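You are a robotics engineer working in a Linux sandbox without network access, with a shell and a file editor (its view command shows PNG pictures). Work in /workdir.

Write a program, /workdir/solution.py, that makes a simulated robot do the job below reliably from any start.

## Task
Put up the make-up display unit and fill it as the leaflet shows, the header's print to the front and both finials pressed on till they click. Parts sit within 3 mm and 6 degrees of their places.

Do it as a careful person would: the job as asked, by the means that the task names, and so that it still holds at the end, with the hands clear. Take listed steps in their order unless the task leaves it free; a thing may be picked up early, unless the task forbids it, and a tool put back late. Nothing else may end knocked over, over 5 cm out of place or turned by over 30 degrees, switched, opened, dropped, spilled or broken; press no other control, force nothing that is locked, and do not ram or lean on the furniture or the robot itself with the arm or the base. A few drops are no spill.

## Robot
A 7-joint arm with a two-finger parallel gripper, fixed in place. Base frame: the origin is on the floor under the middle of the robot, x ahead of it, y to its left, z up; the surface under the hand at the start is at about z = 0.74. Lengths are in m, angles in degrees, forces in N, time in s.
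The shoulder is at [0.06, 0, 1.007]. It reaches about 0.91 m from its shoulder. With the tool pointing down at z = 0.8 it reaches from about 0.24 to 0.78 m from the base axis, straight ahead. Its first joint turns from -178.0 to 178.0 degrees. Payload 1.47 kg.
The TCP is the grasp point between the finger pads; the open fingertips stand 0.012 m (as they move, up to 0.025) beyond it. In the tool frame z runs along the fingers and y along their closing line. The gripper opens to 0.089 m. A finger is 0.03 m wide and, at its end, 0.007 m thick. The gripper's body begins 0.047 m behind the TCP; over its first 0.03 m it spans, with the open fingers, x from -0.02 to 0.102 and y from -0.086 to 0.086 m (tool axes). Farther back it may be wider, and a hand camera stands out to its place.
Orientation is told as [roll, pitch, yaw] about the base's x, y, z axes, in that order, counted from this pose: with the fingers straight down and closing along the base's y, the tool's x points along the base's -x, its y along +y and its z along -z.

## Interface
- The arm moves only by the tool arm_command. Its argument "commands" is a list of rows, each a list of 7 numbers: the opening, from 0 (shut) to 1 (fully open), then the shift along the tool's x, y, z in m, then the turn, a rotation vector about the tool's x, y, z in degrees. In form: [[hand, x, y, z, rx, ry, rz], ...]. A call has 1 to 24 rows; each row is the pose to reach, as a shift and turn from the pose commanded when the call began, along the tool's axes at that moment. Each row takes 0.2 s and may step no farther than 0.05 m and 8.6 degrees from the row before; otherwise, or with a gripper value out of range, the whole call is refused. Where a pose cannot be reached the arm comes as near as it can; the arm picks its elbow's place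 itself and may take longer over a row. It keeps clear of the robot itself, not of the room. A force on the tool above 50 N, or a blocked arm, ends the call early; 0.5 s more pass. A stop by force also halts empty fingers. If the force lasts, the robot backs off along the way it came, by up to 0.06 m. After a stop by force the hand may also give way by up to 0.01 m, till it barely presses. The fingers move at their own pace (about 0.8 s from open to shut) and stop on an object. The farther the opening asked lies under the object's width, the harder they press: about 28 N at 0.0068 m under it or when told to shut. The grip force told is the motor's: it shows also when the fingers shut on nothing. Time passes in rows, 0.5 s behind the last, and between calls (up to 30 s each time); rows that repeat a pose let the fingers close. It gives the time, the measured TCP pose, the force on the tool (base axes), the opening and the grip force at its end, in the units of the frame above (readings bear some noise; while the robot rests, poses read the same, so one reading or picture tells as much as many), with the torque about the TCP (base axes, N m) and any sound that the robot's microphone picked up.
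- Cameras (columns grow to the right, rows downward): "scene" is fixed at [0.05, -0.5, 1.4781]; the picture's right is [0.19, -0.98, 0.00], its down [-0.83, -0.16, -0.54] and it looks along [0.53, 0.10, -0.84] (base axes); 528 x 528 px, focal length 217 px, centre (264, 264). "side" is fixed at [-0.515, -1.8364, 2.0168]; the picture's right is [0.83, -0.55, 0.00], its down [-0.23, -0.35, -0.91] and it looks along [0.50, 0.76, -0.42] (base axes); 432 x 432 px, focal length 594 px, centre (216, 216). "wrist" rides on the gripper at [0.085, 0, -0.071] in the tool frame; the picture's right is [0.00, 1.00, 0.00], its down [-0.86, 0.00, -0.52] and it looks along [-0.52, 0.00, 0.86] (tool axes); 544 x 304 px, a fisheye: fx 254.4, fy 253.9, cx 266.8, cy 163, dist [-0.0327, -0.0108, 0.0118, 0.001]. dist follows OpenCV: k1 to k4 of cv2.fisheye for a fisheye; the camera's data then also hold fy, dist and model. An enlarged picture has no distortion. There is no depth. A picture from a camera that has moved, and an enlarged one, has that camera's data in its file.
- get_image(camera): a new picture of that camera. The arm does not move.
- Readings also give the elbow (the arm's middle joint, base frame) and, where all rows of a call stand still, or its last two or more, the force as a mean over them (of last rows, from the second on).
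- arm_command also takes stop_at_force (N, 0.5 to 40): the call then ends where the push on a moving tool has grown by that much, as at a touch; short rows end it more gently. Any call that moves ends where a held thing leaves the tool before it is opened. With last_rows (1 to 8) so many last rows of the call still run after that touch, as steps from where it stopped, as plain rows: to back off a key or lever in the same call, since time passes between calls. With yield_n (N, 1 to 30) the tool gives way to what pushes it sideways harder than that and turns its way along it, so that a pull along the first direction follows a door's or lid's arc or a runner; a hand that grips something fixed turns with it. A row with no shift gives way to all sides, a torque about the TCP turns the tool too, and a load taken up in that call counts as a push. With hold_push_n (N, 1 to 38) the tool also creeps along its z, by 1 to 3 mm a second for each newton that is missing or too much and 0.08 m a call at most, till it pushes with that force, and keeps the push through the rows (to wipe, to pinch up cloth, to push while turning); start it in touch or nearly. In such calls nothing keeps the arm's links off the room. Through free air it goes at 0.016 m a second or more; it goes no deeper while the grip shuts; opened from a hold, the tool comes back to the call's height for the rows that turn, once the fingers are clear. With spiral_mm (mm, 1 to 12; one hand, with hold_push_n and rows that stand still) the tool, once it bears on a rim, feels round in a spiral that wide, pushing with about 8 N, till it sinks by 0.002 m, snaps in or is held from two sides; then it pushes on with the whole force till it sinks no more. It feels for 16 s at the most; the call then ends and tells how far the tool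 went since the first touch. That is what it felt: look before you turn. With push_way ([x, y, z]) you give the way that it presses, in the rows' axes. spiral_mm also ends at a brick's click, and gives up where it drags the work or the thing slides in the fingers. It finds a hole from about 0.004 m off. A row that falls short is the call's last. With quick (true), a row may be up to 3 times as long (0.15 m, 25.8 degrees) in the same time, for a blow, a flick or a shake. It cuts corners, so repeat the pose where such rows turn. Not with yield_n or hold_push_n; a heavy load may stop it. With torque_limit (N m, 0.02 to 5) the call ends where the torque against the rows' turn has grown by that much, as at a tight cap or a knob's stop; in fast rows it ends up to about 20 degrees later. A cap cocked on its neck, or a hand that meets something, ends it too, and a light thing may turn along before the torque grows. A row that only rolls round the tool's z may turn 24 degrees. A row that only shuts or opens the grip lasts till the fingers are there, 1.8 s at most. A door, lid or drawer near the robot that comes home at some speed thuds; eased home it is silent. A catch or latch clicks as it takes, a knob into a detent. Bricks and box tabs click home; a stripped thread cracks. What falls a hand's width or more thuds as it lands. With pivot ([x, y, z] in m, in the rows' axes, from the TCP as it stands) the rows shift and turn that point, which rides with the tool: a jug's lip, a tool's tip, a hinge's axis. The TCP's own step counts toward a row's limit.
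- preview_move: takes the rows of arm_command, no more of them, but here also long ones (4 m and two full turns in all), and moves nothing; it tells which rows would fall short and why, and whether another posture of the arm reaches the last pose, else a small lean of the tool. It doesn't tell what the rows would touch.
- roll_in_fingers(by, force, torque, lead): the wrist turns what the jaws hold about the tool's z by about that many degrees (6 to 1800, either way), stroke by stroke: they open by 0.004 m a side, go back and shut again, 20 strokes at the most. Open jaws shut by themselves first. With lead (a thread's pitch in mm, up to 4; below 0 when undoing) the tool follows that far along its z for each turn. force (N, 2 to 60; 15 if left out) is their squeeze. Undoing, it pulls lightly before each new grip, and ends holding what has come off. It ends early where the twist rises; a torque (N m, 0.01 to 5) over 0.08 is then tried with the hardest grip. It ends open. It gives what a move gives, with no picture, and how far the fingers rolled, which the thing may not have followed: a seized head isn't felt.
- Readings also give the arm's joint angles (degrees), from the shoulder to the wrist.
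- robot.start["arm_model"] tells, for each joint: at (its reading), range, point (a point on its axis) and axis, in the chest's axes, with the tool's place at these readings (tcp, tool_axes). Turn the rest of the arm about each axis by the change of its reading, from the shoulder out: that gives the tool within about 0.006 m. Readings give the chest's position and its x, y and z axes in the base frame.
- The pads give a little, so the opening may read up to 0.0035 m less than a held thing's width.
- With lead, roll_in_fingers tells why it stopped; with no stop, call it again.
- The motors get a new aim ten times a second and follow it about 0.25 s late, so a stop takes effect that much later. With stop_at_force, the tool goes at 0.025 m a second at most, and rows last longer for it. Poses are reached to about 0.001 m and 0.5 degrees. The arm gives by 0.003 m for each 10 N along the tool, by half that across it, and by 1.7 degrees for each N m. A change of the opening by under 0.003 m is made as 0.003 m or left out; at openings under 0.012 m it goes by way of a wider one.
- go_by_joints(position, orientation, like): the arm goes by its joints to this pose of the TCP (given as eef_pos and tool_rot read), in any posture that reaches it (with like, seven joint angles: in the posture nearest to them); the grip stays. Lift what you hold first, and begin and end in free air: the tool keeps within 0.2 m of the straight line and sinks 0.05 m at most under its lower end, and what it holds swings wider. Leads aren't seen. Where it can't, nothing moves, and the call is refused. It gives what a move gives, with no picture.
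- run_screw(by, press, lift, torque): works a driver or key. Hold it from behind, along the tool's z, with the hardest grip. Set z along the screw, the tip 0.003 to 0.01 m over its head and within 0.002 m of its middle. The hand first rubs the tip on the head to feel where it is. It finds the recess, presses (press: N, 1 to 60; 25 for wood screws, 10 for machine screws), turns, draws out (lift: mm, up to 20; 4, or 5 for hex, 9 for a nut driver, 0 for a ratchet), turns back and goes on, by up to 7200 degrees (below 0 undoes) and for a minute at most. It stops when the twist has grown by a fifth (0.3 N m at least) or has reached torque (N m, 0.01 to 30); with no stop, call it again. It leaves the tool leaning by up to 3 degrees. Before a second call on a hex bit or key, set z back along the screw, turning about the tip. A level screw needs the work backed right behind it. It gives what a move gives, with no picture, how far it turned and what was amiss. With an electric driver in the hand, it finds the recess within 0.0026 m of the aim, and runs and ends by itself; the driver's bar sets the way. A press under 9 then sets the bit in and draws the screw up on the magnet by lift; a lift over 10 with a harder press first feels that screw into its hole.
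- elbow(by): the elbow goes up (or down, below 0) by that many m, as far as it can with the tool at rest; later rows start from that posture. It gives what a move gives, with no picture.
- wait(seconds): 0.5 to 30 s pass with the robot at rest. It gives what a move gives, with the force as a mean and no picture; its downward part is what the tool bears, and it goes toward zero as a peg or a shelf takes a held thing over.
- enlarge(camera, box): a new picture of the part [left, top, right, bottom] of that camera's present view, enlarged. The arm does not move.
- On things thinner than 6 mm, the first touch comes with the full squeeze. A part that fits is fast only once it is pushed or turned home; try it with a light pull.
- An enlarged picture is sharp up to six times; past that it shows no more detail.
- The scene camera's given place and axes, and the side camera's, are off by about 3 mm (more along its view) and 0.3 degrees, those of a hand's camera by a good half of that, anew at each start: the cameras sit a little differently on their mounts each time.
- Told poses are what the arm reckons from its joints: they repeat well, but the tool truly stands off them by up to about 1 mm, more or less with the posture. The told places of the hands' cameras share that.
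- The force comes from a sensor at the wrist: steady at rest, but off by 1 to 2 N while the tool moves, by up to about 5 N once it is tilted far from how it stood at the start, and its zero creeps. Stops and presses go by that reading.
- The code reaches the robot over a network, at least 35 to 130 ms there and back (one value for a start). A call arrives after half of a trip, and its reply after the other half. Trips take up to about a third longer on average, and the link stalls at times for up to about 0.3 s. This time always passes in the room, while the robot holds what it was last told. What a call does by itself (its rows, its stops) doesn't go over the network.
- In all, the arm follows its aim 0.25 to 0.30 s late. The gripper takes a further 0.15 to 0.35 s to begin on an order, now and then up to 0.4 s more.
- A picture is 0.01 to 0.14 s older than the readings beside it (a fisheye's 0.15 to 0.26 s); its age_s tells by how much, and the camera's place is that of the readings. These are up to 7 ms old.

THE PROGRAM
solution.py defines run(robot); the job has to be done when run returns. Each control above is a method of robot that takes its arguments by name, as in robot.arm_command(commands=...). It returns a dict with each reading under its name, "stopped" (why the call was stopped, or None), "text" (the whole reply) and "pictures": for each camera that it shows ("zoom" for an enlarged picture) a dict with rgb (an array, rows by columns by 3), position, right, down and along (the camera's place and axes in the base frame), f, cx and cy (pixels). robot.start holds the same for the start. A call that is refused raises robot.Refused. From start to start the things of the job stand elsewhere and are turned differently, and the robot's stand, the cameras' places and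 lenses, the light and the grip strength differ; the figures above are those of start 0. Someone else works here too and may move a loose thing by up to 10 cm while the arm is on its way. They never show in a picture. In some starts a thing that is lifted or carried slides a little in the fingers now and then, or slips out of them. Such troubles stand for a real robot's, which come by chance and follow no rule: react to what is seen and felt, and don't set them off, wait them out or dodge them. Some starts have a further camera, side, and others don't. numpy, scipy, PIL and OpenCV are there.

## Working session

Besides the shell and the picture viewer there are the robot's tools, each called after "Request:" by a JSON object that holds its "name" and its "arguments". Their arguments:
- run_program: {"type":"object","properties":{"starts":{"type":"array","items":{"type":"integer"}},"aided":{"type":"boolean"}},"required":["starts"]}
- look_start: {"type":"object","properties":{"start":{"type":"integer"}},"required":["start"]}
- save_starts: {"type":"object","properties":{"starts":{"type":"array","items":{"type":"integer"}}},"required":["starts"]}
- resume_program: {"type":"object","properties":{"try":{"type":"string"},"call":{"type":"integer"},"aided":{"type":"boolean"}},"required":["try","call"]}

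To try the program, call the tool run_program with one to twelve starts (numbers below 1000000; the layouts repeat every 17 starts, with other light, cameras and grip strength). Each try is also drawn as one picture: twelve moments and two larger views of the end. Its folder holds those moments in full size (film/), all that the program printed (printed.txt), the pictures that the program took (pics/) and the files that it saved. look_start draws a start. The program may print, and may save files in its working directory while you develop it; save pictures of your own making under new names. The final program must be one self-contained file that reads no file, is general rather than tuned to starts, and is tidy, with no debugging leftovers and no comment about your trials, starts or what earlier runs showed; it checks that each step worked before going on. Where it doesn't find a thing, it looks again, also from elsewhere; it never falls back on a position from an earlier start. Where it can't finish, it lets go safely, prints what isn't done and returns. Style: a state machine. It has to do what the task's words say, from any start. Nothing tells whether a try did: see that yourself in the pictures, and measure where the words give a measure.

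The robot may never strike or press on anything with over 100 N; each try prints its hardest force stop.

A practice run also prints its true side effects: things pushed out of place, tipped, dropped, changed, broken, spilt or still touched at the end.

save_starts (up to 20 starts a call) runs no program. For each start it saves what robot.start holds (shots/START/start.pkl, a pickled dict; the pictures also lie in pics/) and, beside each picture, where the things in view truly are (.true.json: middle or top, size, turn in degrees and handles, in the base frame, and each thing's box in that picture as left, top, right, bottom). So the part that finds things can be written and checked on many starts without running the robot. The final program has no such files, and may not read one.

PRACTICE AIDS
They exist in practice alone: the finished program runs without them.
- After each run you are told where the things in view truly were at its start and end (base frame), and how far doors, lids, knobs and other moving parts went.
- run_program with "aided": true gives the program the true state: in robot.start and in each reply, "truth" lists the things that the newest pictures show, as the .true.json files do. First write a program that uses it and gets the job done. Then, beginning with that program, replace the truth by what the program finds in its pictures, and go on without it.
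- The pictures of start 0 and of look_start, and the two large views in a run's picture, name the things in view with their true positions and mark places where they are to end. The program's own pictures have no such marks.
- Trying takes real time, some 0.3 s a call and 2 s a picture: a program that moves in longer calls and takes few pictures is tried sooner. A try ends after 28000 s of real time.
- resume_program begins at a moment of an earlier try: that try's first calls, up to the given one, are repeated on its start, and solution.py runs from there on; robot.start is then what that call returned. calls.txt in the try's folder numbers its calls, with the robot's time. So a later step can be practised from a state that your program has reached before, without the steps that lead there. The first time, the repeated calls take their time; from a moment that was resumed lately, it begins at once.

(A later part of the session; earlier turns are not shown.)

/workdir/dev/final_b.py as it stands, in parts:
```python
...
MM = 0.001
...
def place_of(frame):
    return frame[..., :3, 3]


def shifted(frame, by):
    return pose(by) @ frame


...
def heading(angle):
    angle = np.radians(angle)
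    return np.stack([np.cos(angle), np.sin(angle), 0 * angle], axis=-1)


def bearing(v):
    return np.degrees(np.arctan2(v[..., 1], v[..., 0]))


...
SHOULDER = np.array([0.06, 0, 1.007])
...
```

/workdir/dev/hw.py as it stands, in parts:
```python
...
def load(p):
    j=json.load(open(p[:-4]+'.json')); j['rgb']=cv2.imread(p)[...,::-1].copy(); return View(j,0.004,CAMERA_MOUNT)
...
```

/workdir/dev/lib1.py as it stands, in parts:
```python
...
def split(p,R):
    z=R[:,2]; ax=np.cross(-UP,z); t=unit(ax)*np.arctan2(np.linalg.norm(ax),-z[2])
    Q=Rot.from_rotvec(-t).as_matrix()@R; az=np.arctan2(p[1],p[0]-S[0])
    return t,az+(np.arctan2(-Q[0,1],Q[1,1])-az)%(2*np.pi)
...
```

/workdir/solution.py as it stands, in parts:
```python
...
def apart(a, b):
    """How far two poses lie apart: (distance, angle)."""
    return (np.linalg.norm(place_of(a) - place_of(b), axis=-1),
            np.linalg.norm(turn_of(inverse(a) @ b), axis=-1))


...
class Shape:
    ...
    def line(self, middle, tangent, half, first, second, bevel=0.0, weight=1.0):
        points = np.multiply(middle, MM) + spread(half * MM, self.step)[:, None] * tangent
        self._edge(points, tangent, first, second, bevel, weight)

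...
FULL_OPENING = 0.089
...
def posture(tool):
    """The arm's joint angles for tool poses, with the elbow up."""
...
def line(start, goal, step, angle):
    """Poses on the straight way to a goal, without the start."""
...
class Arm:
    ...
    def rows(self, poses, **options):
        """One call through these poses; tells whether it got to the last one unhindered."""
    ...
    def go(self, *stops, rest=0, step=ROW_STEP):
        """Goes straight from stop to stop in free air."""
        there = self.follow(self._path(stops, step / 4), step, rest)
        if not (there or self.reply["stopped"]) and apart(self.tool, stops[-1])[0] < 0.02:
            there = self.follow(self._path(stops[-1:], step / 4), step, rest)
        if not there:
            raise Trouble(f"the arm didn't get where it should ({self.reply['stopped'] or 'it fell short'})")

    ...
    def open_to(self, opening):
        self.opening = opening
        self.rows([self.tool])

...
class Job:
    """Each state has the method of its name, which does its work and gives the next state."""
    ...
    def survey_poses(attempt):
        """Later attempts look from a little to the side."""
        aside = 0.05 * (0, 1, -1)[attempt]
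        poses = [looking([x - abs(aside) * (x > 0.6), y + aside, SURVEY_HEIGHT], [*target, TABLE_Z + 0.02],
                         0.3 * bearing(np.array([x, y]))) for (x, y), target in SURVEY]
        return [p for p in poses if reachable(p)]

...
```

Request:
{"name": "resume_program", "arguments": {"try": "045_start1033", "call": 264}}

```text
start 1033: the program ran to its end; ended at 383 s after 0 calls; force stops 0; side effects: none; picture: runs/050_start1033/film.png
truly, at the start (base frame, m): tester unit base middle [0.482, -0.07, 0.763], turned -90.0 degrees; lipstick rail middle [0.529, 0.227, 0.764], turned 1.0 degrees; beige tester lipstick middle [0.58, 0.103, 0.785], turned -39.0 degrees; pink tester lipstick middle [0.376, 0.242, 0.785], turned 10.0 degrees; orange tester lipstick middle [0.422, 0.369, 0.777], turned 100.0 degrees; red tester lipstick middle [0.541, 0.108, 0.785], turned 147.0 degrees; purple tester lipstick middle [0.317, 0.164, 0.749], turned 4.0 degrees; brown tester lipstick middle [0.635, 0.162, 0.749], turned 10.0 degrees; pink shadow pot middle [0.379, -0.404, 0.758], turned 87.0 degrees; gold shadow pot middle [0.602, -0.507, 0.758], turned -153.0 degrees; teal shadow pot middle [0.436, -0.463, 0.76], turned -91.0 degrees; purple shadow pot middle [0.449, -0.379, 0.76], turned 163.0 degrees; light foundation bottle middle [0.554, -0.327, 0.792], turned 5.0 degrees; dark foundation bottle middle [0.353, -0.314, 0.784], turned -163.0 degrees; grooved post middle [0.528, -0.262, 0.818], turned -91.0 degrees; grooved post middle [0.526, -0.462, 0.818], turned -91.0 degrees
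truly, at the end (base frame, m): tester unit base middle [0.482, -0.07, 0.763], turned -90.0 degrees; lipstick rail middle [0.478, -0.071, 0.769], turned -90.0 degrees; beige tester lipstick middle [0.479, -0.001, 0.798], turned -1.0 degrees; pink tester lipstick middle [0.479, -0.029, 0.798], turned -90.0 degrees; orange tester lipstick middle [0.478, -0.057, 0.798], turned 179.0 degrees; red tester lipstick middle [0.479, -0.085, 0.798], turned 90.0 degrees; purple tester lipstick middle [0.316, 0.163, 0.749], turned -177.0 degrees; brown tester lipstick middle [0.479, -0.141, 0.798], turned 90.0 degrees; pink shadow pot middle [0.379, -0.404, 0.758], turned 87.0 degrees; gold shadow pot middle [0.602, -0.507, 0.758], turned -153.0 degrees; teal shadow pot middle [0.436, -0.463, 0.76], turned -91.0 degrees; purple shadow pot middle [0.449, -0.379, 0.76], turned 163.0 degrees; light foundation bottle middle [0.554, -0.327, 0.792], turned 5.0 degrees; dark foundation bottle middle [0.353, -0.314, 0.784], turned -163.0 degrees; grooved post middle [0.528, -0.262, 0.818], turned -91.0 degrees; grooved post middle [0.526, -0.462, 0.818], turned -91.0 degrees
['t: 383.4', 'eef_pos: [0.31, 0.1645, 0.7743]', 'tool_rot: [0.1, -16.1, -177.2]', 'wrist_force: [-0.2, -0.2, 0.2]', 'mean force: [-0.12, -0.1, 0.21]', 'moment: [0.03, -0.02, 0.0]', 'gripper_width: 0.0281', 'gripper_force: 0.1']
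```

Request:
{"name": "resume_program", "arguments": {"try": "045_start1033", "call": 265}}

```text
start 1033: the program ran to its end; ended at 385 s after 0 calls; force stops 0; side effects: none; picture: runs/051_start1033/film.png
truly, at the start (base frame, m): tester unit base middle [0.482, -0.07, 0.763], turned -90.0 degrees; lipstick rail middle [0.529, 0.227, 0.764], turned 1.0 degrees; beige tester lipstick middle [0.58, 0.103, 0.785], turned -39.0 degrees; pink tester lipstick middle [0.376, 0.242, 0.785], turned 10.0 degrees; orange tester lipstick middle [0.422, 0.369, 0.777], turned 100.0 degrees; red tester lipstick middle [0.541, 0.108, 0.785], turned 147.0 degrees; purple tester lipstick middle [0.317, 0.164, 0.749], turned 4.0 degrees; brown tester lipstick middle [0.635, 0.162, 0.749], turned 10.0 degrees; pink shadow pot middle [0.379, -0.404, 0.758], turned 87.0 degrees; gold shadow pot middle [0.602, -0.507, 0.758], turned -153.0 degrees; teal shadow pot middle [0.436, -0.463, 0.76], turned -91.0 degrees; purple shadow pot middle [0.449, -0.379, 0.76], turned 163.0 degrees; light foundation bottle middle [0.554, -0.327, 0.792], turned 5.0 degrees; dark foundation bottle middle [0.353, -0.314, 0.784], turned -163.0 degrees; grooved post middle [0.528, -0.262, 0.818], turned -91.0 degrees; grooved post middle [0.526, -0.462, 0.818], turned -91.0 degrees
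truly, at the end (base frame, m): tester unit base middle [0.482, -0.07, 0.763], turned -90.0 degrees; lipstick rail middle [0.478, -0.071, 0.769], turned -90.0 degrees; beige tester lipstick middle [0.479, -0.001, 0.798], turned -1.0 degrees; pink tester lipstick middle [0.479, -0.029, 0.798], turned -90.0 degrees; orange tester lipstick middle [0.478, -0.057, 0.798], turned 179.0 degrees; red tester lipstick middle [0.479, -0.085, 0.798], turned 90.0 degrees; purple tester lipstick middle [0.316, 0.163, 0.749], turned -177.0 degrees; brown tester lipstick middle [0.479, -0.141, 0.798], turned 90.0 degrees; pink shadow pot middle [0.379, -0.404, 0.758], turned 87.0 degrees; gold shadow pot middle [0.602, -0.507, 0.758], turned -153.0 degrees; teal shadow pot middle [0.436, -0.463, 0.76], turned -91.0 degrees; purple shadow pot middle [0.449, -0.379, 0.76], turned 163.0 degrees; light foundation bottle middle [0.554, -0.327, 0.792], turned 5.0 degrees; dark foundation bottle middle [0.353, -0.314, 0.784], turned -163.0 degrees; grooved post middle [0.528, -0.262, 0.818], turned -91.0 degrees; grooved post middle [0.526, -0.462, 0.818], turned -91.0 degrees
['t: 384.7', 'eef_pos: [0.3103, 0.1653, 0.8625]', 'tool_rot: [0.4, -15.9, -177.2]', 'wrist_force: [0.1, -0.1, 0.0]', 'moment: [0.03, 0.02, -0.02]', 'gripper_width: 0.0281', 'gripper_force: 0.1']
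```

```bash
cd /workdir && cp dev/final_b.py solution.py; ls runs/049_start1033 runs/049_start1033/film
```

```text
runs/049_start1033:
calls.txt
film
film.png
printed.txt
solution.py

runs/049_start1033/film:
00_370s.png
01_370s.png
02_370s.png
03_370s.png
04_370s.png
05_370s.png
06_382s.png
07_382s.png
08_382s.png
09_382s.png
10_382s.png
11_382s.png
```

```bash
cd /workdir && ls runs/051_start1033/film runs/047_start1033/film; cat dev/trace.py | head -60; cat dev/mkresume.py | head -40; ls runs/045_start1033 runs/045_start1033/pics | head -20
```

```text
runs/047_start1033/film:
00_0s.png
01_20s.png
02_41s.png
03_90s.png
04_111s.png
05_132s.png
06_168s.png
07_208s.png
08_247s.png
09_293s.png
10_345s.png
11_387s.png

runs/051_start1033/film:
00_378s.png
01_378s.png
02_378s.png
03_378s.png
04_378s.png
05_378s.png
06_385s.png
07_385s.png
08_385s.png
09_385s.png
10_385s.png
11_385s.png
import os as _os
_os.makedirs('dbg',exist_ok=True)
def _desc(P): return f'{(place_of(P)*1000).round(1)} tilt {angle_between(P[:3,2],Z):.1f} yaw {bearing(P[:3,0]):.1f}'
def _overlay(view,things,others=()):
    im=view.rgb.copy()
    for t in things:
        idx=visible_outline(view,t,[o for o in list(things)+list(others) if o.name!=t.name])
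        if not len(idx): continue
        m=match_edges(view,t,idx,0.001)
        for p,s,o,px in zip(view.project(m.points),m.strength,m.offsets,m.pixel):
            cv2.circle(im,tuple(int(round(x*16)) for x in p),16,(0,255,0) if s>0.3 and abs(o)<max(0.0005,px) else (255,0,0),-1,cv2.LINE_AA,4)
    return im
def _save(job,tag,im): cv2.imwrite(f'dbg/{job.arm.robot.n:04d}_{tag.replace(" ","_")}.jpg',im[...,::-1],[cv2.IMWRITE_JPEG_QUALITY,88])
def _pack(sc): return ({n:(t.kind,t.pose,t.paint,t.shape is HOLDER_MAT) for n,t in sc.things.items()},sc.table,sc.heap)
def _snap(job):
    m=job.move
    return dict(scene=_pack(job.scene),grey=job.scene.grey,mount=job.arm.mount,grip=job.arm.grip,opening=job.arm.opening,tool=job.arm.tool,width=job.arm.width,
        move=m and dict(thing=(m.thing.name,m.thing.kind,m.thing.pose,m.thing.paint),hold=tuple(m.hold),pick=m.pick,place=m.place,seat=m.seat and m.seat.name))
def _wrap_state(name):
    f=getattr(Job,name)
    def g(self):
        note(f'== {name} after #{self.arm.robot.n} '+(self.move.thing.name if self.move else ''))
        _pickle.dump(_snap(self),open(f'dbg/{self.arm.robot.n:04d}_{name}.pkl','wb')); t0=_time.process_time()
        try: r=f(self)
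        except Trouble as e: note('!! TROUBLE',e); raise
        if name=='choose' and self.move:
            m=self.move; note(f'   plan {m.thing.name} -> {m.seat and m.seat.name} mark {m.mark:.1f} lean {m.hold.lean} w {m.hold.width} grip {(place_of(m.hold.grip)*1000).round(0)} q7 {posture(m.pick).angles[6]:.0f}/{posture(m.place).angles[6]:.0f} cpu {_time.process_time()-t0:.1f}')
        if name=='survey':
            d=inverse(CAMERA_MOUNT)@self.arm.mount; note('   mount',(place_of(d)*1000).round(2),turn_of(d).round(2),'cpu %.0f'%(_time.process_time()-t0),'missing',[t.name for t in self.scene.missing()])
            for t in self.scene.besides(): note('    ',t.name,_desc(t.pose))
        return r
    setattr(Job,name,g)
for _s in State:
    if _s is not State.DONE: _wrap_state(_s.name.lower())
_locate=Job.locate
def locate(self,thing,view,*a,**k):
    held=[] if self.arm.grip is None else [self.held]; new=thing
    try: new=_locate(self,thing,view,*a,**k); return new
    finally:
        o=self.scene.besides(thing.name)+held; r=fit(new,[view],o,0.001,(.01,)*6)
        note(f'   locate {thing.name} {_desc(new.pose)} moved {((new.middle-thing.middle)*1000).round(1)} share {r.share:.2f}/{r.weakest:.2f}/{r.amount:.0f}')
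        _save(self,thing.name,_overlay(view,[new]+held,o))
Job.locate=locate
_lah=Job.look_at_held
def look_at_held(self,view):
    g=self.arm.grip; ok=_lah(self,view); t=self.move.thing.at(view.tool@inverse(self.arm.grip)); r=fit(t,[view],[],0.001,(.01,)*6)
    d=inverse(self.arm.grip)@g; note(f'   held foot shift {((place_of(inverse(self.arm.grip))-place_of(inverse(g)))*1000).round(2)} turn {turn_of(d).round(2)} share {r.share:.2f}/{r.weakest:.2f}/{r.amount:.0f} ok={ok}')
    if not self.move.seat or not ok: _save(self,'held',_overlay(view,[t]))
    return ok
Job.look_at_held=look_at_held
_vinit=View.__init__
def _vi(self,picture,opening,mount): _vinit(self,picture,opening,mount); self.picture=picture
View.__init__=_vi
_recog=Scene.recognise; _nrec=[0]
def recognise(self,views):
    _nrec[0]+=1; _pickle.dump(dict(pics=[v.picture for v in views],mount=inverse(views[0].tool)@views[0].told,scene=_pack(self)),open(f'dbg/survey{_nrec[0]}.pk','wb')); _recog(self,views)
Scene.recognise=recognise
_ps=paint_seen
_watch=Job.watch
def watch(self,radius):
import sys,base64,glob
run,n=sys.argv[1],int(sys.argv[2]); f=sorted(glob.glob(f'/workdir/runs/{run}/dbg/{n:04d}_{sys.argv[3]}.pkl'))[0]
open('/workdir/dev/_resume.py','w').write(f"""import base64 as _b64
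_S=_pickle.loads(_b64.b64decode({base64.b64encode(open(f,'rb').read())!r}))
_init=Job.__init__
def _ji(self,robot):
    _init(self,robot); sc=self.scene; th,sc.table,sc.heap=_S['scene']; sc.grey=_S['grey']; robot.n={n}
    for n,(k,P,paint,h) in th.items(): sc.put(Thing(n,HOLDER_MAT if h else SHAPES[k],P,paint))
    self.arm.mount,self.arm.grip,self.arm.opening=_S['mount'],_S['grip'],_S['opening']; m=_S['move']
    if 'eef_pos' not in robot.start: self.arm.reply=robot.wait(seconds=0.5)
    if m: self.move=Move(Thing(m['thing'][0],SHAPES[m['thing'][1]],*m['thing'][2:]),Hold(*m['hold']),m['pick'],m['place'],next((s for s in SEATS if s.name==m['seat']),None),0)
    self.arm.wide_view()
Job.__init__=_ji
Job.start=lambda self: State.{sys.argv[3].upper()}
""")
runs/045_start1033:
calls.txt
film
film.png
pics
printed.txt
solution.py

runs/045_start1033/pics:
000_scene.json
000_scene.png
000_side.json
000_side.png
000_wrist.json
000_wrist.png
004_wrist.json
004_wrist.png
005_zoom.json
005_zoom.png
007_wrist.json
```

View /workdir/runs/051_start1033/film.png

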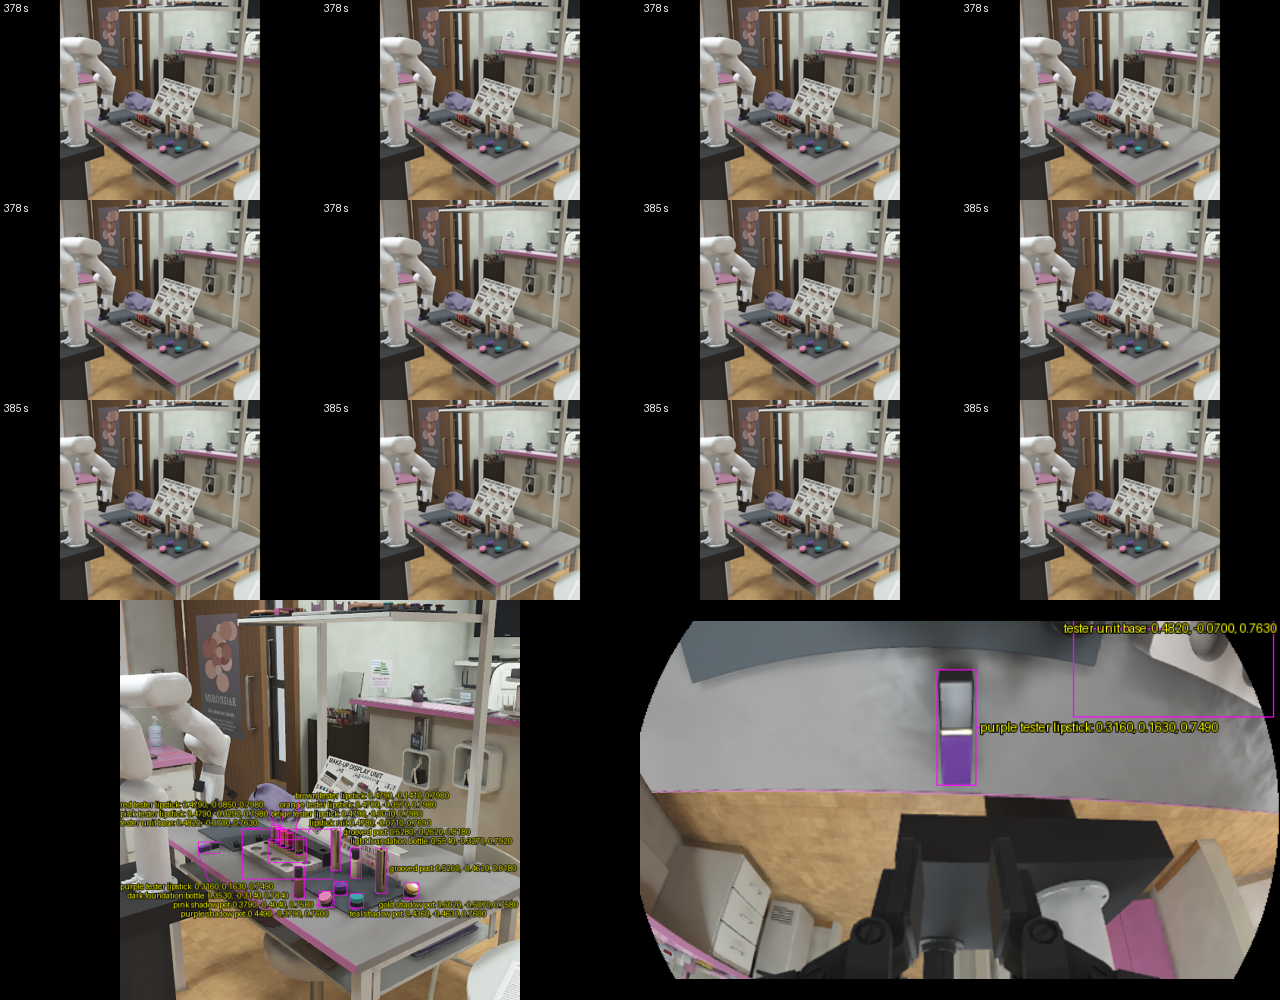

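```bash
cd /workdir && cat src/50_reach.py
```

```text
# ------------------------------------------------------------- the arm's reach

SHOULDER = np.array([0.06, 0, 1.007])
UPPER_ARM, FOREARM = np.array([0.293, 0.0525]), np.array([0.3425, 0.0775])  # along and across
WRIST_BACK, WRIST_ASIDE = 0.247, 0.076
STRETCH = (0.26, 0.641)  # from the shoulder to the wrist
MOST_DRAW = 4.5  # how far the hand may lean to get over the edge of its reach
FINGERS_DOWN = pose(axes=np.diag([-1.0, 1, -1]))
Posture = namedtuple("Posture", "angles stretch wrist")


def posture(tool):
    """The arm's joint angles for tool poses, with the elbow up."""
    z = tool[..., :3, 2]
    flange = place_of(tool) - WRIST_BACK * z - SHOULDER
    upper, lower = np.linalg.norm(UPPER_ARM), np.linalg.norm(FOREARM)
    bends = np.arctan2(*UPPER_ARM[::-1]), np.arctan2(*FOREARM[::-1])
    forearm = unit(flange * [1, 1, 0])
    for _ in range(12):
        aside = unit(forearm - dot(forearm, z)[..., None] * z)
        wrist = flange - WRIST_ASIDE * aside
        stretch, q1 = np.linalg.norm(wrist, axis=-1), np.arctan2(wrist[..., 1], wrist[..., 0])
        q2 = (np.arccos(wrist[..., 2] / stretch) - bends[0]
              - np.arccos(np.clip((upper ** 2 + stretch ** 2 - lower ** 2) / (2 * upper * stretch), -1, 1)))
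        q4 = np.arccos(np.clip((stretch ** 2 - upper ** 2 - lower ** 2) / (2 * upper * lower), -1, 1)) + sum(bends)
        forearm = np.sin(q2 + q4)[..., None] * heading(np.degrees(q1)) + np.cos(q2 + q4)[..., None] * Z
    axis4, axis6 = heading(np.degrees(q1) + 90), unit(np.cross(forearm, z))
    q5 = np.arctan2(dot(np.cross(axis4, axis6), forearm), dot(axis4, axis6))
    q6 = np.arccos(np.clip(dot(forearm, z), -1, 1))
    q7 = np.arctan2(-dot(aside, tool[..., :3, 1]), dot(aside, tool[..., :3, 0]))
    return Posture(np.degrees(np.stack([q1, q2, 0 * q1, q4, q5, q6, q7], -1)), stretch, wrist + SHOULDER)


def reachable(tool, spare=0.0):
    """Whether the arm gets there; spare (0 to 1) keeps it further from its limits."""
    angles, stretch, _ = posture(tool)
    return ((stretch > STRETCH[0] + 0.02 * spare) & (stretch < STRETCH[1] - 0.004 * spare)
            & (np.abs(angles[..., 4]) < 110 - 15 * spare) & (np.abs(angles[..., 5] - 90) < 75 - 7 * spare)
            & (np.abs(angles[..., 6]) < 160 - 15 * spare))


def drawn_in(tools, foot=(0, 0, 0)):
    """Leans the poses that are just out of reach toward the shoulder, about a point in the tool's axes."""
    pivots = apply(tools, np.array([foot]))[..., 0, :]
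    _, stretch, wrist = posture(tools)
    lever = np.maximum(wrist[..., 2] - pivots[..., 2], 0.1)
    angle = np.clip(np.degrees((stretch - STRETCH[1] + 0.004) / lever), 0, MOST_DRAW)
    return turned_about(tools, pivots, angle[..., None] * unit(np.cross(Z, SHOULDER - wrist)))


def leaning(lean, twist):
    """The tool's turn from its lean off the vertical (a rotation vector) and its twist about that."""
    return turn(lean) @ turn(np.multiply.outer(twist, Z)) @ FINGERS_DOWN


def lean_and_twist(tool):
    """The twist is counted so that going from one to another never winds the last joint up."""
    lean = swing(-Z, tool[:3, 2])
    least = bearing(place_of(tool) - SHOULDER) - posture(tool).angles[6]
    return lean, least + (bearing((turn(-lean) @ tool)[:3, 1]) - 90 - least) % 360


def line(start, goal, step, angle):
    """Poses on the straight way to a goal, without the start."""
    (lean_a, twist_a), (lean_b, twist_b) = lean_and_twist(start), lean_and_twist(goal)
    way = place_of(goal) - place_of(start)
    count = int(max(np.linalg.norm(way) / step, np.hypot(np.linalg.norm(lean_b - lean_a), twist_b - twist_a) / angle))
    s = np.arange(1, count + 2) / (count + 1)
    return shifted(leaning(lean_a + np.outer(s, lean_b - lean_a), twist_a + s * (twist_b - twist_a)),
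                   place_of(start) + np.outer(s, way))


def looking(eye, target, top):
    """The tool pose that has the camera at eye looking at target, with the picture's top toward a bearing."""
    along = unit(np.subtract(target, eye))
    right = unit(np.cross(along, heading(top)))
    return pose(eye, np.column_stack([right, np.cross(along, right), along])) @ inverse(CAMERA_MOUNT)


# --------------------------------------------------------- room for the hand

CELL = 0.001
MAP = np.array([[0.1, -0.8], [1.15, 0.8]])
# Room to the side and underneath (mm) and what having it is worth. The first is a must.
GRADES = [(1, 1, 0), (2.5, 1.2, 3), (4, 1.2, 2), (7, 1.5, 1.2), (11, 2, 0.6)]
BODY_ROOM = 4 * MM  # more room under all but the fingers
LEAST_ROOM, TRAVEL_ROOM, LADEN_ROOM = (11, 10), (22, 20), (22, 38)  # a held thing may come to hang lower
OVER_LOOSE = TABLE_Z + 0.105  # the empty hand passes over loose things wherever they may have been put
WRIST_RADIUS = 0.065


def cells(points):
    return np.clip(np.rint((points[..., :2] - MAP[0]) / CELL), 0, np.rint((MAP[1] - MAP[0]) / CELL)).astype(np.int32)


@lru_cache(maxsize=100)
def top_view(thing):
    """The cells that a thing covers and the heights of its top there."""
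    low, high = cells(thing.corners.min(0) - CELL), cells(thing.corners.max(0) + CELL) + 1
    grid = np.moveaxis(np.mgrid[low[0]:high[0], low[1]:high[1]], 0, -1) * CELL + MAP[0]
    back, sky = inverse(thing.pose), 2.0
    starts = apply(back, np.c_[grid.reshape(-1, 2), np.full(grid.size // 2, sky)])
    heights = sky - thing.shape.first_hit(starts, -back[:3, 2])
    return np.s_[low[0]:high[0], low[1]:high[1]], heights.reshape(grid.shape[:2]).astype(np.float32)


@lru_cache(maxsize=None)
def surface(shape):
    """Points all over a shape, closer together near its origin's level."""
    points = []
    for s in shape.solids:
        step = np.clip(0.06 * (abs(s.centre[2]) + s.half.max()), 3.5 * MM, 10 * MM)
        ticks = [np.linspace(-1, 1, int(2 * h / step) + 2) for h in s.half]
        grid = np.stack(np.meshgrid(*ticks), -1).reshape(-1, 3)
        grid = grid[np.abs(grid).max(1) == 1]
        if s.round:
            grid[:, :2] /= np.maximum(np.hypot(*grid.T[:2]), 1)[:, None]
        points.append(s.centre + s.half * grid)
    points = np.vstack(points)
    return points[shape.distance(points) > -0.2 * MM]


@lru_cache(maxsize=None)
def hand_points(opening, shut):
    """Points on the hand as it goes from one opening to another."""
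    fingers = surface(hand_shape(shut))
    return np.vstack([surface(hand_shape(opening)), fingers[fingers[:, 2] > -0.015]])


class Relief:
    """How high things stand over each spot of the table. What is above that has a free way up."""

    def __init__(self, scene, *left_out):
        heights = np.full(cells(MAP[1]) + 1, TABLE_Z, np.float32)
        np.maximum.at(heights, tuple(cells(scene.heap).T), scene.heap[:, 2])
        heights = cv2.dilate(heights, np.ones((round(HEAP_CELL / CELL),) * 2))
        for thing in scene.besides(*left_out):
            window, top = top_view(thing)
            heights[window] = np.maximum(heights[window], top)
        self._grown = {0: heights}

    def grown(self, radius):
        """The heights with everything widened by a radius in mm."""
        if radius not in self._grown:
            known = max(r for r in self._grown if r < radius)
            more = min(radius - known, 6)
            ticks = np.arange(-int(more), int(more) + 1)
            disc = np.hypot(ticks, ticks[:, None]) <= more + 0.3
            self._grown[known + more] = cv2.dilate(self._grown[known], disc.astype(np.uint8))
            return self.grown(radius)
        return self._grown[radius]

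    def lack(self, tools, points, rooms, extra=0.0):
        """For each room (side, under) and pose: by how much the points would have to rise to have it."""
        maps, out = [self.grown(side) for side, *_ in rooms], []
        for chunk in np.array_split(tools, len(tools) // 100 + 1):
            world = apply(chunk, points)
            index = cells(world) @ np.array([maps[0].shape[1], 1], np.int32)
            out.append([(heights.take(index) - world[..., 2] + extra).max(-1) + room[1] * MM
                        for heights, room in zip(maps, rooms)])
        return np.concatenate(out, axis=1)

    def grade(self, tools, points):
        """A mark for the room that the hand has at these poses; -inf where it has none."""
        roomy = self.lack(tools, points, GRADES, BODY_ROOM * (points[:, 2] < -0.02)) < 0
        wrists = posture(tools).wrist
        free = wrists[:, 2] - WRIST_RADIUS > self.grown(50)[tuple(cells(wrists).T)]
        return np.where(roomy[0] & free, np.array(GRADES)[:, 2] @ roomy, -np.inf)

    def route(self, start, goal, points, laden):
        """Poses from above the start to above the goal that take the points over everything; or None."""
        middle = (place_of(start) + place_of(goal)) / 2
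        (_, twist_a), (_, twist_b) = lean_and_twist(start), lean_and_twist(goal)
        detours = [shifted(leaning(np.zeros(3), (twist_a + twist_b) / 2),
                           heading(bearing(middle)) * out + middle[2] * Z) for out in (0.5, 0.6, 0.42)]
        best, best_want = None, np.inf
        for stops in [[start, goal]] + [[start, detour, goal] for detour in detours]:
            path = np.concatenate([start[None]] + [line(a, b, 0.012, 4) for a, b in zip(stops, stops[1:])])
            path, want = self._raised(path, points, laden)
            if want < best_want - 3 * MM and np.abs(np.diff(posture(path).angles, axis=0)).max() < 45:
                best, best_want = path, want
            if best_want < 3 * MM:
                break
        return best

    def _raised(self, path, points, laden):
        """The path with as much of the wanted room as the arm's reach allows, and how much is missing on average."""
        needed, wanted = self.lack(path, points, [LEAST_ROOM, LADEN_ROOM if laden else TRAVEL_ROOM])
        if not laden:
            wanted = np.maximum(wanted, OVER_LOOSE - apply(path, points)[..., 2].min(-1))
        low, high = (arch(path[:, 2, 3] + np.maximum(rise, 0)) for rise in (needed, wanted))
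        tiers = shifted(path, (np.linspace(high, low, 8) - path[:, 2, 3])[..., None] * Z)
        within_reach = reachable(drawn_in(tiers.reshape(-1, 4, 4))).reshape(len(tiers), -1)
        within_reach[-1, 0] = True
        path = tiers[within_reach.argmax(0), np.arange(len(path))]
        return path, (high - path[:, 2, 3]).mean() if within_reach.any(0).all() else np.inf


def arch(heights):
    """The lowest curve without a dip that lies over the heights."""
    i, j, k = np.ogrid[(slice(len(heights)),) * 3]
    chords = heights[j] + (heights[k] - heights[j]) * (i - j) / np.maximum(k - j, 1)
    return np.where((j <= i) & (i <= k), chords, 0).max((1, 2))
```

```bash
cd /workdir && cat build.sh; cat > dev/rep266.py <<'EOF'
def run(robot):
    job=Job(robot); arm=job.arm
    def show(tag):
        r=arm.reply
        print(tag, r['t'], r['eef_pos'], r['tool_rot'], r['wrist_force'], r['gripper_width'], r['joint angles'], r['stopped'], [l for l in r['text'].split('\n') if l.startswith(('stops','heard'))], posture(arm.tool).angles.round(0), posture(arm.tool).stretch.round(3))
    show('start')
    start=arm.tool
    poses=job.survey_poses(0)
    goal=poses[int(apart(arm.tool,np.array(poses))[0].argmin())]
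    arm.opening=FULL_OPENING
    arm.go(goal,rest=2); show('fast'); print(arm.reply['text'])
    arm.go(start,rest=2,step=0.02); show('back')
    arm.open_to(0.028); show('closed')
    arm.opening=FULL_OPENING
    for p in line(start,goal,0.03,6):
        arm.rows([p]); show('row')
EOF
./build.sh dev/rep266.py; tail -3 solution.py
```

```text
#!/bin/sh
# usage: build.sh [extra dev files]
cd /workdir; cat src/*.py > solution.py; for f in "$@"; do printf '\n\n' >> solution.py; cat "$f" >> solution.py; done; python3 -m py_compile solution.py
    arm.opening=FULL_OPENING
    for p in line(start,goal,0.03,6):
        arm.rows([p]); show('row')
```

Request:
{"name": "resume_program", "arguments": {"try": "045_start1033", "call": 265}}

```text
start 1033: the program ran to its end; ended at 400 s after 12 calls; force stops 0; side effects: none; picture: runs/052_start1033/film.png
truly, at the start (base frame, m): tester unit base middle [0.482, -0.07, 0.763], turned -90.0 degrees; lipstick rail middle [0.529, 0.227, 0.764], turned 1.0 degrees; beige tester lipstick middle [0.58, 0.103, 0.785], turned -39.0 degrees; pink tester lipstick middle [0.376, 0.242, 0.785], turned 10.0 degrees; orange tester lipstick middle [0.422, 0.369, 0.777], turned 100.0 degrees; red tester lipstick middle [0.541, 0.108, 0.785], turned 147.0 degrees; purple tester lipstick middle [0.317, 0.164, 0.749], turned 4.0 degrees; brown tester lipstick middle [0.635, 0.162, 0.749], turned 10.0 degrees; pink shadow pot middle [0.379, -0.404, 0.758], turned 87.0 degrees; gold shadow pot middle [0.602, -0.507, 0.758], turned -153.0 degrees; teal shadow pot middle [0.436, -0.463, 0.76], turned -91.0 degrees; purple shadow pot middle [0.449, -0.379, 0.76], turned 163.0 degrees; light foundation bottle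 middle [0.554, -0.327, 0.792], turned 5.0 degrees; dark foundation bottle middle [0.353, -0.314, 0.784], turned -163.0 degrees; grooved post middle [0.528, -0.262, 0.818], turned -91.0 degrees; grooved post middle [0.526, -0.462, 0.818], turned -91.0 degrees
truly, at the end (base frame, m): tester unit base middle [0.482, -0.07, 0.763], turned -90.0 degrees; lipstick rail middle [0.478, -0.071, 0.769], turned -90.0 degrees; beige tester lipstick middle [0.479, -0.001, 0.798], turned -1.0 degrees; pink tester lipstick middle [0.479, -0.029, 0.798], turned -90.0 degrees; orange tester lipstick middle [0.478, -0.057, 0.798], turned 179.0 degrees; red tester lipstick middle [0.479, -0.085, 0.798], turned 90.0 degrees; purple tester lipstick middle [0.316, 0.163, 0.749], turned -177.0 degrees; brown tester lipstick middle [0.479, -0.141, 0.798], turned 90.0 degrees; pink shadow pot middle [0.379, -0.404, 0.758], turned 87.0 degrees; gold shadow pot middle [0.602, -0.507, 0.758], turned -153.0 degrees; teal shadow pot middle [0.436, -0.463, 0.76], turned -91.0 degrees; purple shadow pot middle [0.449, -0.379, 0.76], turned 163.0 degrees; light foundation bottle middle [0.554, -0.327, 0.792], turned 5.0 degrees; dark foundation bottle middle [0.353, -0.314, 0.784], turned -163.0 degrees; grooved post middle [0.528, -0.262, 0.818], turned -91.0 degrees; grooved post middle [0.526, -0.462, 0.818], turned -91.0 degrees
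-173.3] [0.5, -0.1, 0.9] 0.0884 [10.0, -45.9, 19.4, 153.2, 3.1, 39.1, 19.3] None [] [ 32. -43.   0. 152. -21.  42.  38.] 0.281
t: 387.1
eef_pos: [0.3993, 0.1652, 1.0443]
tool_rot: [0.4, 33.7, -173.3]
wrist_force: [0.5, -0.1, 0.9]
mean force: [0.36, -0.07, 0.95]
moment: [0.02, 0.15, 0.01]
gripper_width: 0.0884
gripper_force: 0.0
joint angles: [10.0, -45.9, 19.4, 153.2, 3.1, 39.1, 19.3]
elbow: [-0.116, -0.0131, 1.246]
joints allow a turn about the tool's z of: [70.0, -240.0]
chest position: [-0.0001, 0.0, 1.007]
chest axes: [[1.0, 0.0, 0.0], [0.0, 1.0, 0.0], [0.0, 0.0, 1.0]]
back 390.3 [0.3116, 0.1662, 0.8609] [0.4, -15.7, -177.5] [0.3, 0.0, 0.0] 0.0884 [10.4, -12.7, 18.5, 146.8, 11.9, 60.3, 18.1] None [] [ 29. -12.   0. 147.   8.  60.  22.] 0.309
closed 391.9 [0.3114, 0.1661, 0.8612] [0.4, -15.7, -177.5] [-0.1, -0.1, 0.0] 0.0281 [10.4, -12.7, 18.5, 146.7, 11.9, 60.4, 18.1] None [] [ 29. -12.   0. 147.   8.  60.  22.] 0.308
row 393.4 [0.3201, 0.1653, 0.8833] [0.3, -10.3, -176.9] [0.1, -0.2, 0.4] 0.0887 [10.7, -18.4, 18.5, 147.8, 11.3, 59.8, 18.1] None [] [ 30. -17.   0. 148.   5.  59.  24.] 0.303
row 394.2 [0.3292, 0.1657, 0.9024] [-0.4, -4.8, -176.2] [0.1, -0.1, 0.5] 0.0887 [11.1, -23.3, 18.3, 149.0, 11.2, 58.1, 17.6] None [] [ 30. -22.   0. 149.   3.  57.  25.] 0.297
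row 395.0 [0.3408, 0.1651, 0.9232] [-0.5, 0.3, -175.7] [0.4, 0.3, 0.4] 0.0887 [11.1, -27.3, 18.2, 149.2, 10.2, 56.9, 17.5] None [] [ 30. -26.   0. 149.   0.  56.  26.] 0.296
row 395.8 [0.3491, 0.1654, 0.9432] [-0.4, 6.7, -175.8] [0.4, -0.4, 0.2] 0.0887 [11.2, -32.3, 18.8, 150.7, 9.3, 54.2, 18.5] None [] [ 31. -31.   0. 151.  -3.  54.  29.] 0.289
row 396.6 [0.3598, 0.1667, 0.963] [-0.2, 11.7, -175.0] [0.3, 0.1, 0.2] 0.0887 [11.1, -35.2, 19.0, 150.8, 8.3, 52.2, 18.4] None [] [ 32. -33.   0. 151.  -6.  52.  30.] 0.289
row 397.4 [0.3689, 0.1655, 0.9842] [-0.4, 17.5, -174.6] [-0.5, 0.3, 0.5] 0.0887 [11.1, -39.0, 18.9, 151.7, 7.4, 49.4, 18.2] None [] [ 32. -37.   0. 152. -10.  50.  32.] 0.285
row 398.2 [0.38, 0.1667, 1.0032] [-0.4, 23.0, -174.6] [0.6, 0.0, 0.5] 0.0887 [10.5, -41.6, 19.5, 152.3, 6.4, 46.1, 18.8] None [] [ 32. -39.   0. 152. -13.  47.  34.] 0.283
row 399.0 [0.3894, 0.1665, 1.0237] [0.4, 28.5, -173.2] [0.3, 0.0, 0.8] 0.0887 [10.1, -44.1, 19.8, 152.8, 5.0, 42.8, 18.4] None [] [ 32. -41.   0. 152. -18.  44.  36.] 0.282
row 399.8 [0.3993, 0.167, 1.0447] [0.2, 34.0, -173.6] [0.2, 0.0, 0.5] 0.0887 [9.2, -46.2, 20.3, 153.2, 4.0, 39.0, 19.2] None [] [ 32. -43.   0. 152. -22.  42.  39.] 0.281
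```

```bash
cd /workdir && cp dev/final_b.py solution.py
```

```text
(no output)
```

```bash
cd /workdir && cat > solution.py <<'EOF'
def run(robot):
    print(robot.start["text"])
    print({k:v for k,v in robot.start.items() if k not in ("pictures","text")})
EOF
python3 - <<'EOF'
import pickle,glob
s=pickle.load(open(sorted(glob.glob('/workdir/shots/*/start.pkl'))[0],'rb'))
print(s['arm_model'])
EOF
```

```text
{'at': [-42.66, -15.01, 19.38, 121.38, 5.13, 72.81, 154.38], 'range': [[-175.0, 175.0], [-116.0, 118.0], [-175.0, 175.0], [-3.0, 181.0], [-175.0, 175.0], [-95.0, 178.0], [-175.0, 175.0]], 'point': [[0.06, 0.0, 0.0], [0.06, 0.0, 0.0], [0.0042, 0.0514, 0.283], [0.0512, 0.0318, 0.2958], [0.3703, -0.1121, 0.2688], [0.3703, -0.1121, 0.2688], [0.4391, -0.1448, 0.1718]], 'axis': [[0.0, 0.0, 1.0], [0.6777, 0.7353, 0.0], [-0.1905, 0.1755, 0.9659], [0.4036, 0.9109, -0.086], [0.8632, -0.4102, -0.2944], [0.4291, 0.9033, -0.0004], [0.0009, -0.0009, -1.0]], 'slides': [False, False, False, False, False, False, False], 'tcp': [0.4392, -0.145, 0.022], 'tool_axes': [[-1.0, -0.0037, -0.0009], [-0.0037, 1.0, -0.0009], [0.0009, -0.0009, -1.0]]}
```

Request:
{"name": "resume_program", "arguments": {"try": "045_start1033", "call": 266}}

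```text
start 1033: the program ran to its end; ended at 387 s after 0 calls; force stops 0; side effects: none; picture: runs/053_start1033/film.png
truly, at the start (base frame, m): tester unit base middle [0.482, -0.07, 0.763], turned -90.0 degrees; lipstick rail middle [0.529, 0.227, 0.764], turned 1.0 degrees; beige tester lipstick middle [0.58, 0.103, 0.785], turned -39.0 degrees; pink tester lipstick middle [0.376, 0.242, 0.785], turned 10.0 degrees; orange tester lipstick middle [0.422, 0.369, 0.777], turned 100.0 degrees; red tester lipstick middle [0.541, 0.108, 0.785], turned 147.0 degrees; purple tester lipstick middle [0.317, 0.164, 0.749], turned 4.0 degrees; brown tester lipstick middle [0.635, 0.162, 0.749], turned 10.0 degrees; pink shadow pot middle [0.379, -0.404, 0.758], turned 87.0 degrees; gold shadow pot middle [0.602, -0.507, 0.758], turned -153.0 degrees; teal shadow pot middle [0.436, -0.463, 0.76], turned -91.0 degrees; purple shadow pot middle [0.449, -0.379, 0.76], turned 163.0 degrees; light foundation bottle middle [0.554, -0.327, 0.792], turned 5.0 degrees; dark foundation bottle middle [0.353, -0.314, 0.784], turned -163.0 degrees; grooved post middle [0.528, -0.262, 0.818], turned -91.0 degrees; grooved post middle [0.526, -0.462, 0.818], turned -91.0 degrees
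truly, at the end (base frame, m): tester unit base middle [0.482, -0.07, 0.763], turned -90.0 degrees; lipstick rail middle [0.478, -0.071, 0.769], turned -90.0 degrees; beige tester lipstick middle [0.479, -0.001, 0.798], turned -1.0 degrees; pink tester lipstick middle [0.479, -0.029, 0.798], turned -90.0 degrees; orange tester lipstick middle [0.478, -0.057, 0.798], turned 179.0 degrees; red tester lipstick middle [0.479, -0.085, 0.798], turned 90.0 degrees; purple tester lipstick middle [0.317, 0.164, 0.749], turned -177.0 degrees; brown tester lipstick middle [0.479, -0.141, 0.798], turned 90.0 degrees; pink shadow pot middle [0.379, -0.404, 0.758], turned 87.0 degrees; gold shadow pot middle [0.602, -0.507, 0.758], turned -153.0 degrees; teal shadow pot middle [0.436, -0.463, 0.76], turned -91.0 degrees; purple shadow pot middle [0.449, -0.379, 0.76], turned 163.0 degrees; light foundation bottle middle [0.554, -0.327, 0.792], turned 5.0 degrees; dark foundation bottle middle [0.353, -0.314, 0.784], turned -163.0 degrees; grooved post middle [0.528, -0.262, 0.818], turned -91.0 degrees; grooved post middle [0.526, -0.462, 0.818], turned -91.0 degrees
t: 387.2
eef_pos: [0.3988, 0.1673, 1.0437]
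tool_rot: [0.5, 34.1, -173.4]
wrist_force: [0.5, -0.1, 1.0]
mean force: [0.51, -0.17, 1.01]
moment: [0.02, 0.16, 0.01]
gripper_width: 0.0887
gripper_force: 0.1
joint angles: [10.1, -46.1, 19.8, 153.4, 2.8, 38.8, 20.1]
elbow: [-0.1172, -0.0131, 1.2462]
joints allow a turn about the tool's z of: [80.0, -240.0]
chest position: [-0.0001, 0.0, 1.007]
chest axes: [[1.0, 0.0, 0.0], [0.0, 1.0, 0.0], [0.0, 0.0, 1.0]]
stops so far: 1, the hardest at 50 N
{'stopped': None, 't': 387.2, 'eef_pos': [0.3988, 0.1673, 1.0437], 'tool_rot': [0.5, 34.1, -173.4], 'wrist_force': [0.5, -0.1, 1.0], 'mean force': [0.51, -0.17, 1.01], 'moment': [0.02, 0.16, 0.01], 'gripper_width': 0.0887, 'gripper_force': 0.1, 'joint angles': [10.1, -46.1, 19.8, 153.4, 2.8, 38.8, 20.1], 'elbow': [-0.1172, -0.0131, 1.2462], "joints allow a turn about the tool's z of": [80.0, -240.0], 'chest position': [-0.0001, 0.0, 1.007], 'chest axes': [[1.0, 0.0, 0.0], [0.0, 1.0, 0.0], [0.0, 0.0, 1.0]], 'stops so far': '1, the hardest at 50 N', 'arm_model': {'at': [-67.12, -2.6, -0.25, 113.43, 0.03, 69.18, 112.6], 'range': [[-175.0, 175.0], [-116.0, 118.0], [-175.0, 175.0], [-3.0, 181.0], [-175.0, 175.0], [-95.0, 178.0], [-175.0, 175.0]], 'point': [[0.06, 0.0, 0.0], [0.06, 0.0, 0.0], [0.0548, 0.0122, 0.2927], [0.075, -0.0362, 0.2951], [0.2088, -0.357, 0.2457], [0.2088, -0.357, 0.2457], [0.2381, -0.4272, 0.1487]], 'axis': [[0.0, 0.0, 1.0], [0.9213, 0.3889, 0.0], [-0.0176, 0.0418, 0.999], [0.923, 0.3849, 0.0002], [0.3598, -0.8626, -0.3556], [0.923, 0.3847, 0.0006], [0.0005, 0.0003, -1.0]], 'slides': [False, False, False, False, False, False, False], 'tcp': [0.2382, -0.4271, -0.0011], 'tool_axes': [[-1.0, -0.0006, -0.0005], [-0.0006, 1.0, 0.0003], [0.0005, 0.0003, -1.0]]}}
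```

```bash
cd /workdir && cp dev/final_b.py solution.py; cat runs/052_start1033/printed.txt | head -3
```

```text
start 384.7 [0.3103, 0.1653, 0.8625] [0.4, -15.9, -177.2] [0.1, -0.1, 0.0] 0.0281 [11.4, -12.9, 17.4, 146.7, 11.7, 60.9, 18.0] None [] [ 29. -12.   0. 147.   8.  60.  22.] 0.309
fast 387.1 [0.3993, 0.1652, 1.0443] [0.4, 33.7, -173.3] [0.5, -0.1, 0.9] 0.0884 [10.0, -45.9, 19.4, 153.2, 3.1, 39.1, 19.3] None [] [ 32. -43.   0. 152. -21.  42.  38.] 0.281
t: 387.1
```

```bash
cd /workdir && ls runs/048_start1033/film | tr '\n' ' '; cat > dev/rep266.py <<'EOF'
def run(robot):
    job=Job(robot); arm=job.arm
    def show(tag):
        r=arm.reply
        print(tag, r['t'], r['eef_pos'], r['tool_rot'], r['wrist_force'], r['joint angles'], r['elbow'], r['stopped'], r.get('stops so far'), r.get('heard'))
    show('start')
    start=arm.tool
    cv2.imwrite('side266.png', robot.get_image(camera='side')['pictures']['side']['rgb'][...,::-1])
    cv2.imwrite('scene266.png', robot.get_image(camera='scene')['pictures']['scene']['rgb'][...,::-1])
    arm.reply=robot.wait(seconds=2); show('wait')
    inward=-heading(bearing(place_of(start)-SHOULDER))
    for d in (2,4,7,10):
        arm.rows([shifted(start,inward*d*MM)]*3); show(f'in {d}')
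    arm.rows([start]*3); show('back')
EOF
./build.sh dev/rep266.py
```

```text
00_0s.png 01_20s.png 02_41s.png 03_90s.png 04_111s.png 05_132s.png 06_158s.png 07_187s.png 08_234s.png 09_277s.png 10_325s.png 11_370s.png 
```

Request:
{"name": "resume_program", "arguments": {"try": "045_start1033", "call": 266}}

```text
start 1033: the program ran to its end; ended at 396 s after 8 calls; force stops 0; side effects: none; picture: runs/054_start1033/film.png
truly, at the start (base frame, m): tester unit base middle [0.482, -0.07, 0.763], turned -90.0 degrees; lipstick rail middle [0.529, 0.227, 0.764], turned 1.0 degrees; beige tester lipstick middle [0.58, 0.103, 0.785], turned -39.0 degrees; pink tester lipstick middle [0.376, 0.242, 0.785], turned 10.0 degrees; orange tester lipstick middle [0.422, 0.369, 0.777], turned 100.0 degrees; red tester lipstick middle [0.541, 0.108, 0.785], turned 147.0 degrees; purple tester lipstick middle [0.317, 0.164, 0.749], turned 4.0 degrees; brown tester lipstick middle [0.635, 0.162, 0.749], turned 10.0 degrees; pink shadow pot middle [0.379, -0.404, 0.758], turned 87.0 degrees; gold shadow pot middle [0.602, -0.507, 0.758], turned -153.0 degrees; teal shadow pot middle [0.436, -0.463, 0.76], turned -91.0 degrees; purple shadow pot middle [0.449, -0.379, 0.76], turned 163.0 degrees; light foundation bottle middle [0.554, -0.327, 0.792], turned 5.0 degrees; dark foundation bottle middle [0.353, -0.314, 0.784], turned -163.0 degrees; grooved post middle [0.528, -0.262, 0.818], turned -91.0 degrees; grooved post middle [0.526, -0.462, 0.818], turned -91.0 degrees
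truly, at the end (base frame, m): tester unit base middle [0.482, -0.07, 0.763], turned -90.0 degrees; lipstick rail middle [0.478, -0.071, 0.769], turned -90.0 degrees; beige tester lipstick middle [0.479, -0.001, 0.798], turned -1.0 degrees; pink tester lipstick middle [0.479, -0.029, 0.798], turned -90.0 degrees; orange tester lipstick middle [0.478, -0.057, 0.798], turned 179.0 degrees; red tester lipstick middle [0.479, -0.085, 0.798], turned 90.0 degrees; purple tester lipstick middle [0.317, 0.164, 0.749], turned -177.0 degrees; brown tester lipstick middle [0.479, -0.141, 0.798], turned 90.0 degrees; pink shadow pot middle [0.379, -0.404, 0.758], turned 87.0 degrees; gold shadow pot middle [0.602, -0.507, 0.758], turned -153.0 degrees; teal shadow pot middle [0.436, -0.463, 0.76], turned -91.0 degrees; purple shadow pot middle [0.449, -0.379, 0.76], turned 163.0 degrees; light foundation bottle middle [0.554, -0.327, 0.792], turned 5.0 degrees; dark foundation bottle middle [0.353, -0.314, 0.784], turned -163.0 degrees; grooved post middle [0.528, -0.262, 0.818], turned -91.0 degrees; grooved post middle [0.526, -0.462, 0.818], turned -91.0 degrees
start 387.2 [0.3988, 0.1673, 1.0437] [0.5, 34.1, -173.4] [0.5, -0.1, 1.0] [10.1, -46.1, 19.8, 153.4, 2.8, 38.8, 20.1] [-0.1172, -0.0131, 1.2462] None 1, the hardest at 50 N None
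wait 389.9 [0.3988, 0.1674, 1.0436] [0.5, 34.1, -173.4] [0.5, -0.2, 1.0] [10.1, -46.1, 19.8, 153.4, 2.8, 38.8, 20.1] [-0.1172, -0.0131, 1.2462] None 1, the hardest at 50 N None
in 2 391.1 [0.3974, 0.1661, 1.0437] [0.5, 34.1, -173.4] [0.5, -0.2, 0.7] [10.2, -46.5, 19.7, 153.6, 2.9, 39.0, 20.0] [-0.1188, -0.0141, 1.2451] None 1, the hardest at 50 N None
in 4 392.3 [0.3955, 0.165, 1.0437] [0.5, 34.1, -173.4] [0.7, -0.2, 0.6] [10.4, -47.0, 19.5, 153.9, 2.9, 39.3, 19.9] [-0.121, -0.0151, 1.2429] None 1, the hardest at 50 N None
in 7 393.5 [0.3922, 0.165, 1.0437] [0.5, 34.1, -173.4] [0.9, -0.2, 0.8] [10.7, -47.7, 19.5, 154.3, 3.0, 39.7, 20.0] [-0.1239, -0.017, 1.241] None 1, the hardest at 50 N None
in 10 394.7 [0.3896, 0.1621, 1.0437] [0.5, 34.1, -173.4] [0.7, -0.2, 0.7] [10.9, -48.6, 19.2, 154.7, 3.1, 40.1, 19.7] [-0.1267, -0.019, 1.238] None 1, the hardest at 50 N None
back 395.9 [0.3991, 0.1677, 1.0438] [0.5, 34.1, -173.4] [0.5, 0.1, 0.7] [10.0, -45.9, 19.9, 153.3, 2.8, 38.8, 20.1] [-0.1161, -0.0131, 1.246] None 1, the hardest at 50 N None
```

```bash
cd /workdir && cp dev/final_b.py solution.py; d=$(ls -d runs/*_start1033 | tail -1); ls $d; python3 -c "
import cv2,numpy as np
a=cv2.imread('$d/side266.png');b=cv2.imread('$d/scene266.png')
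cv2.imwrite('v/at266.png',np.hstack([cv2.resize(a,(700,700)),cv2.resize(b,(700,700))]))"
```

```text
calls.txt
film
film.png
pics
printed.txt
scene266.png
side266.png
solution.py
```

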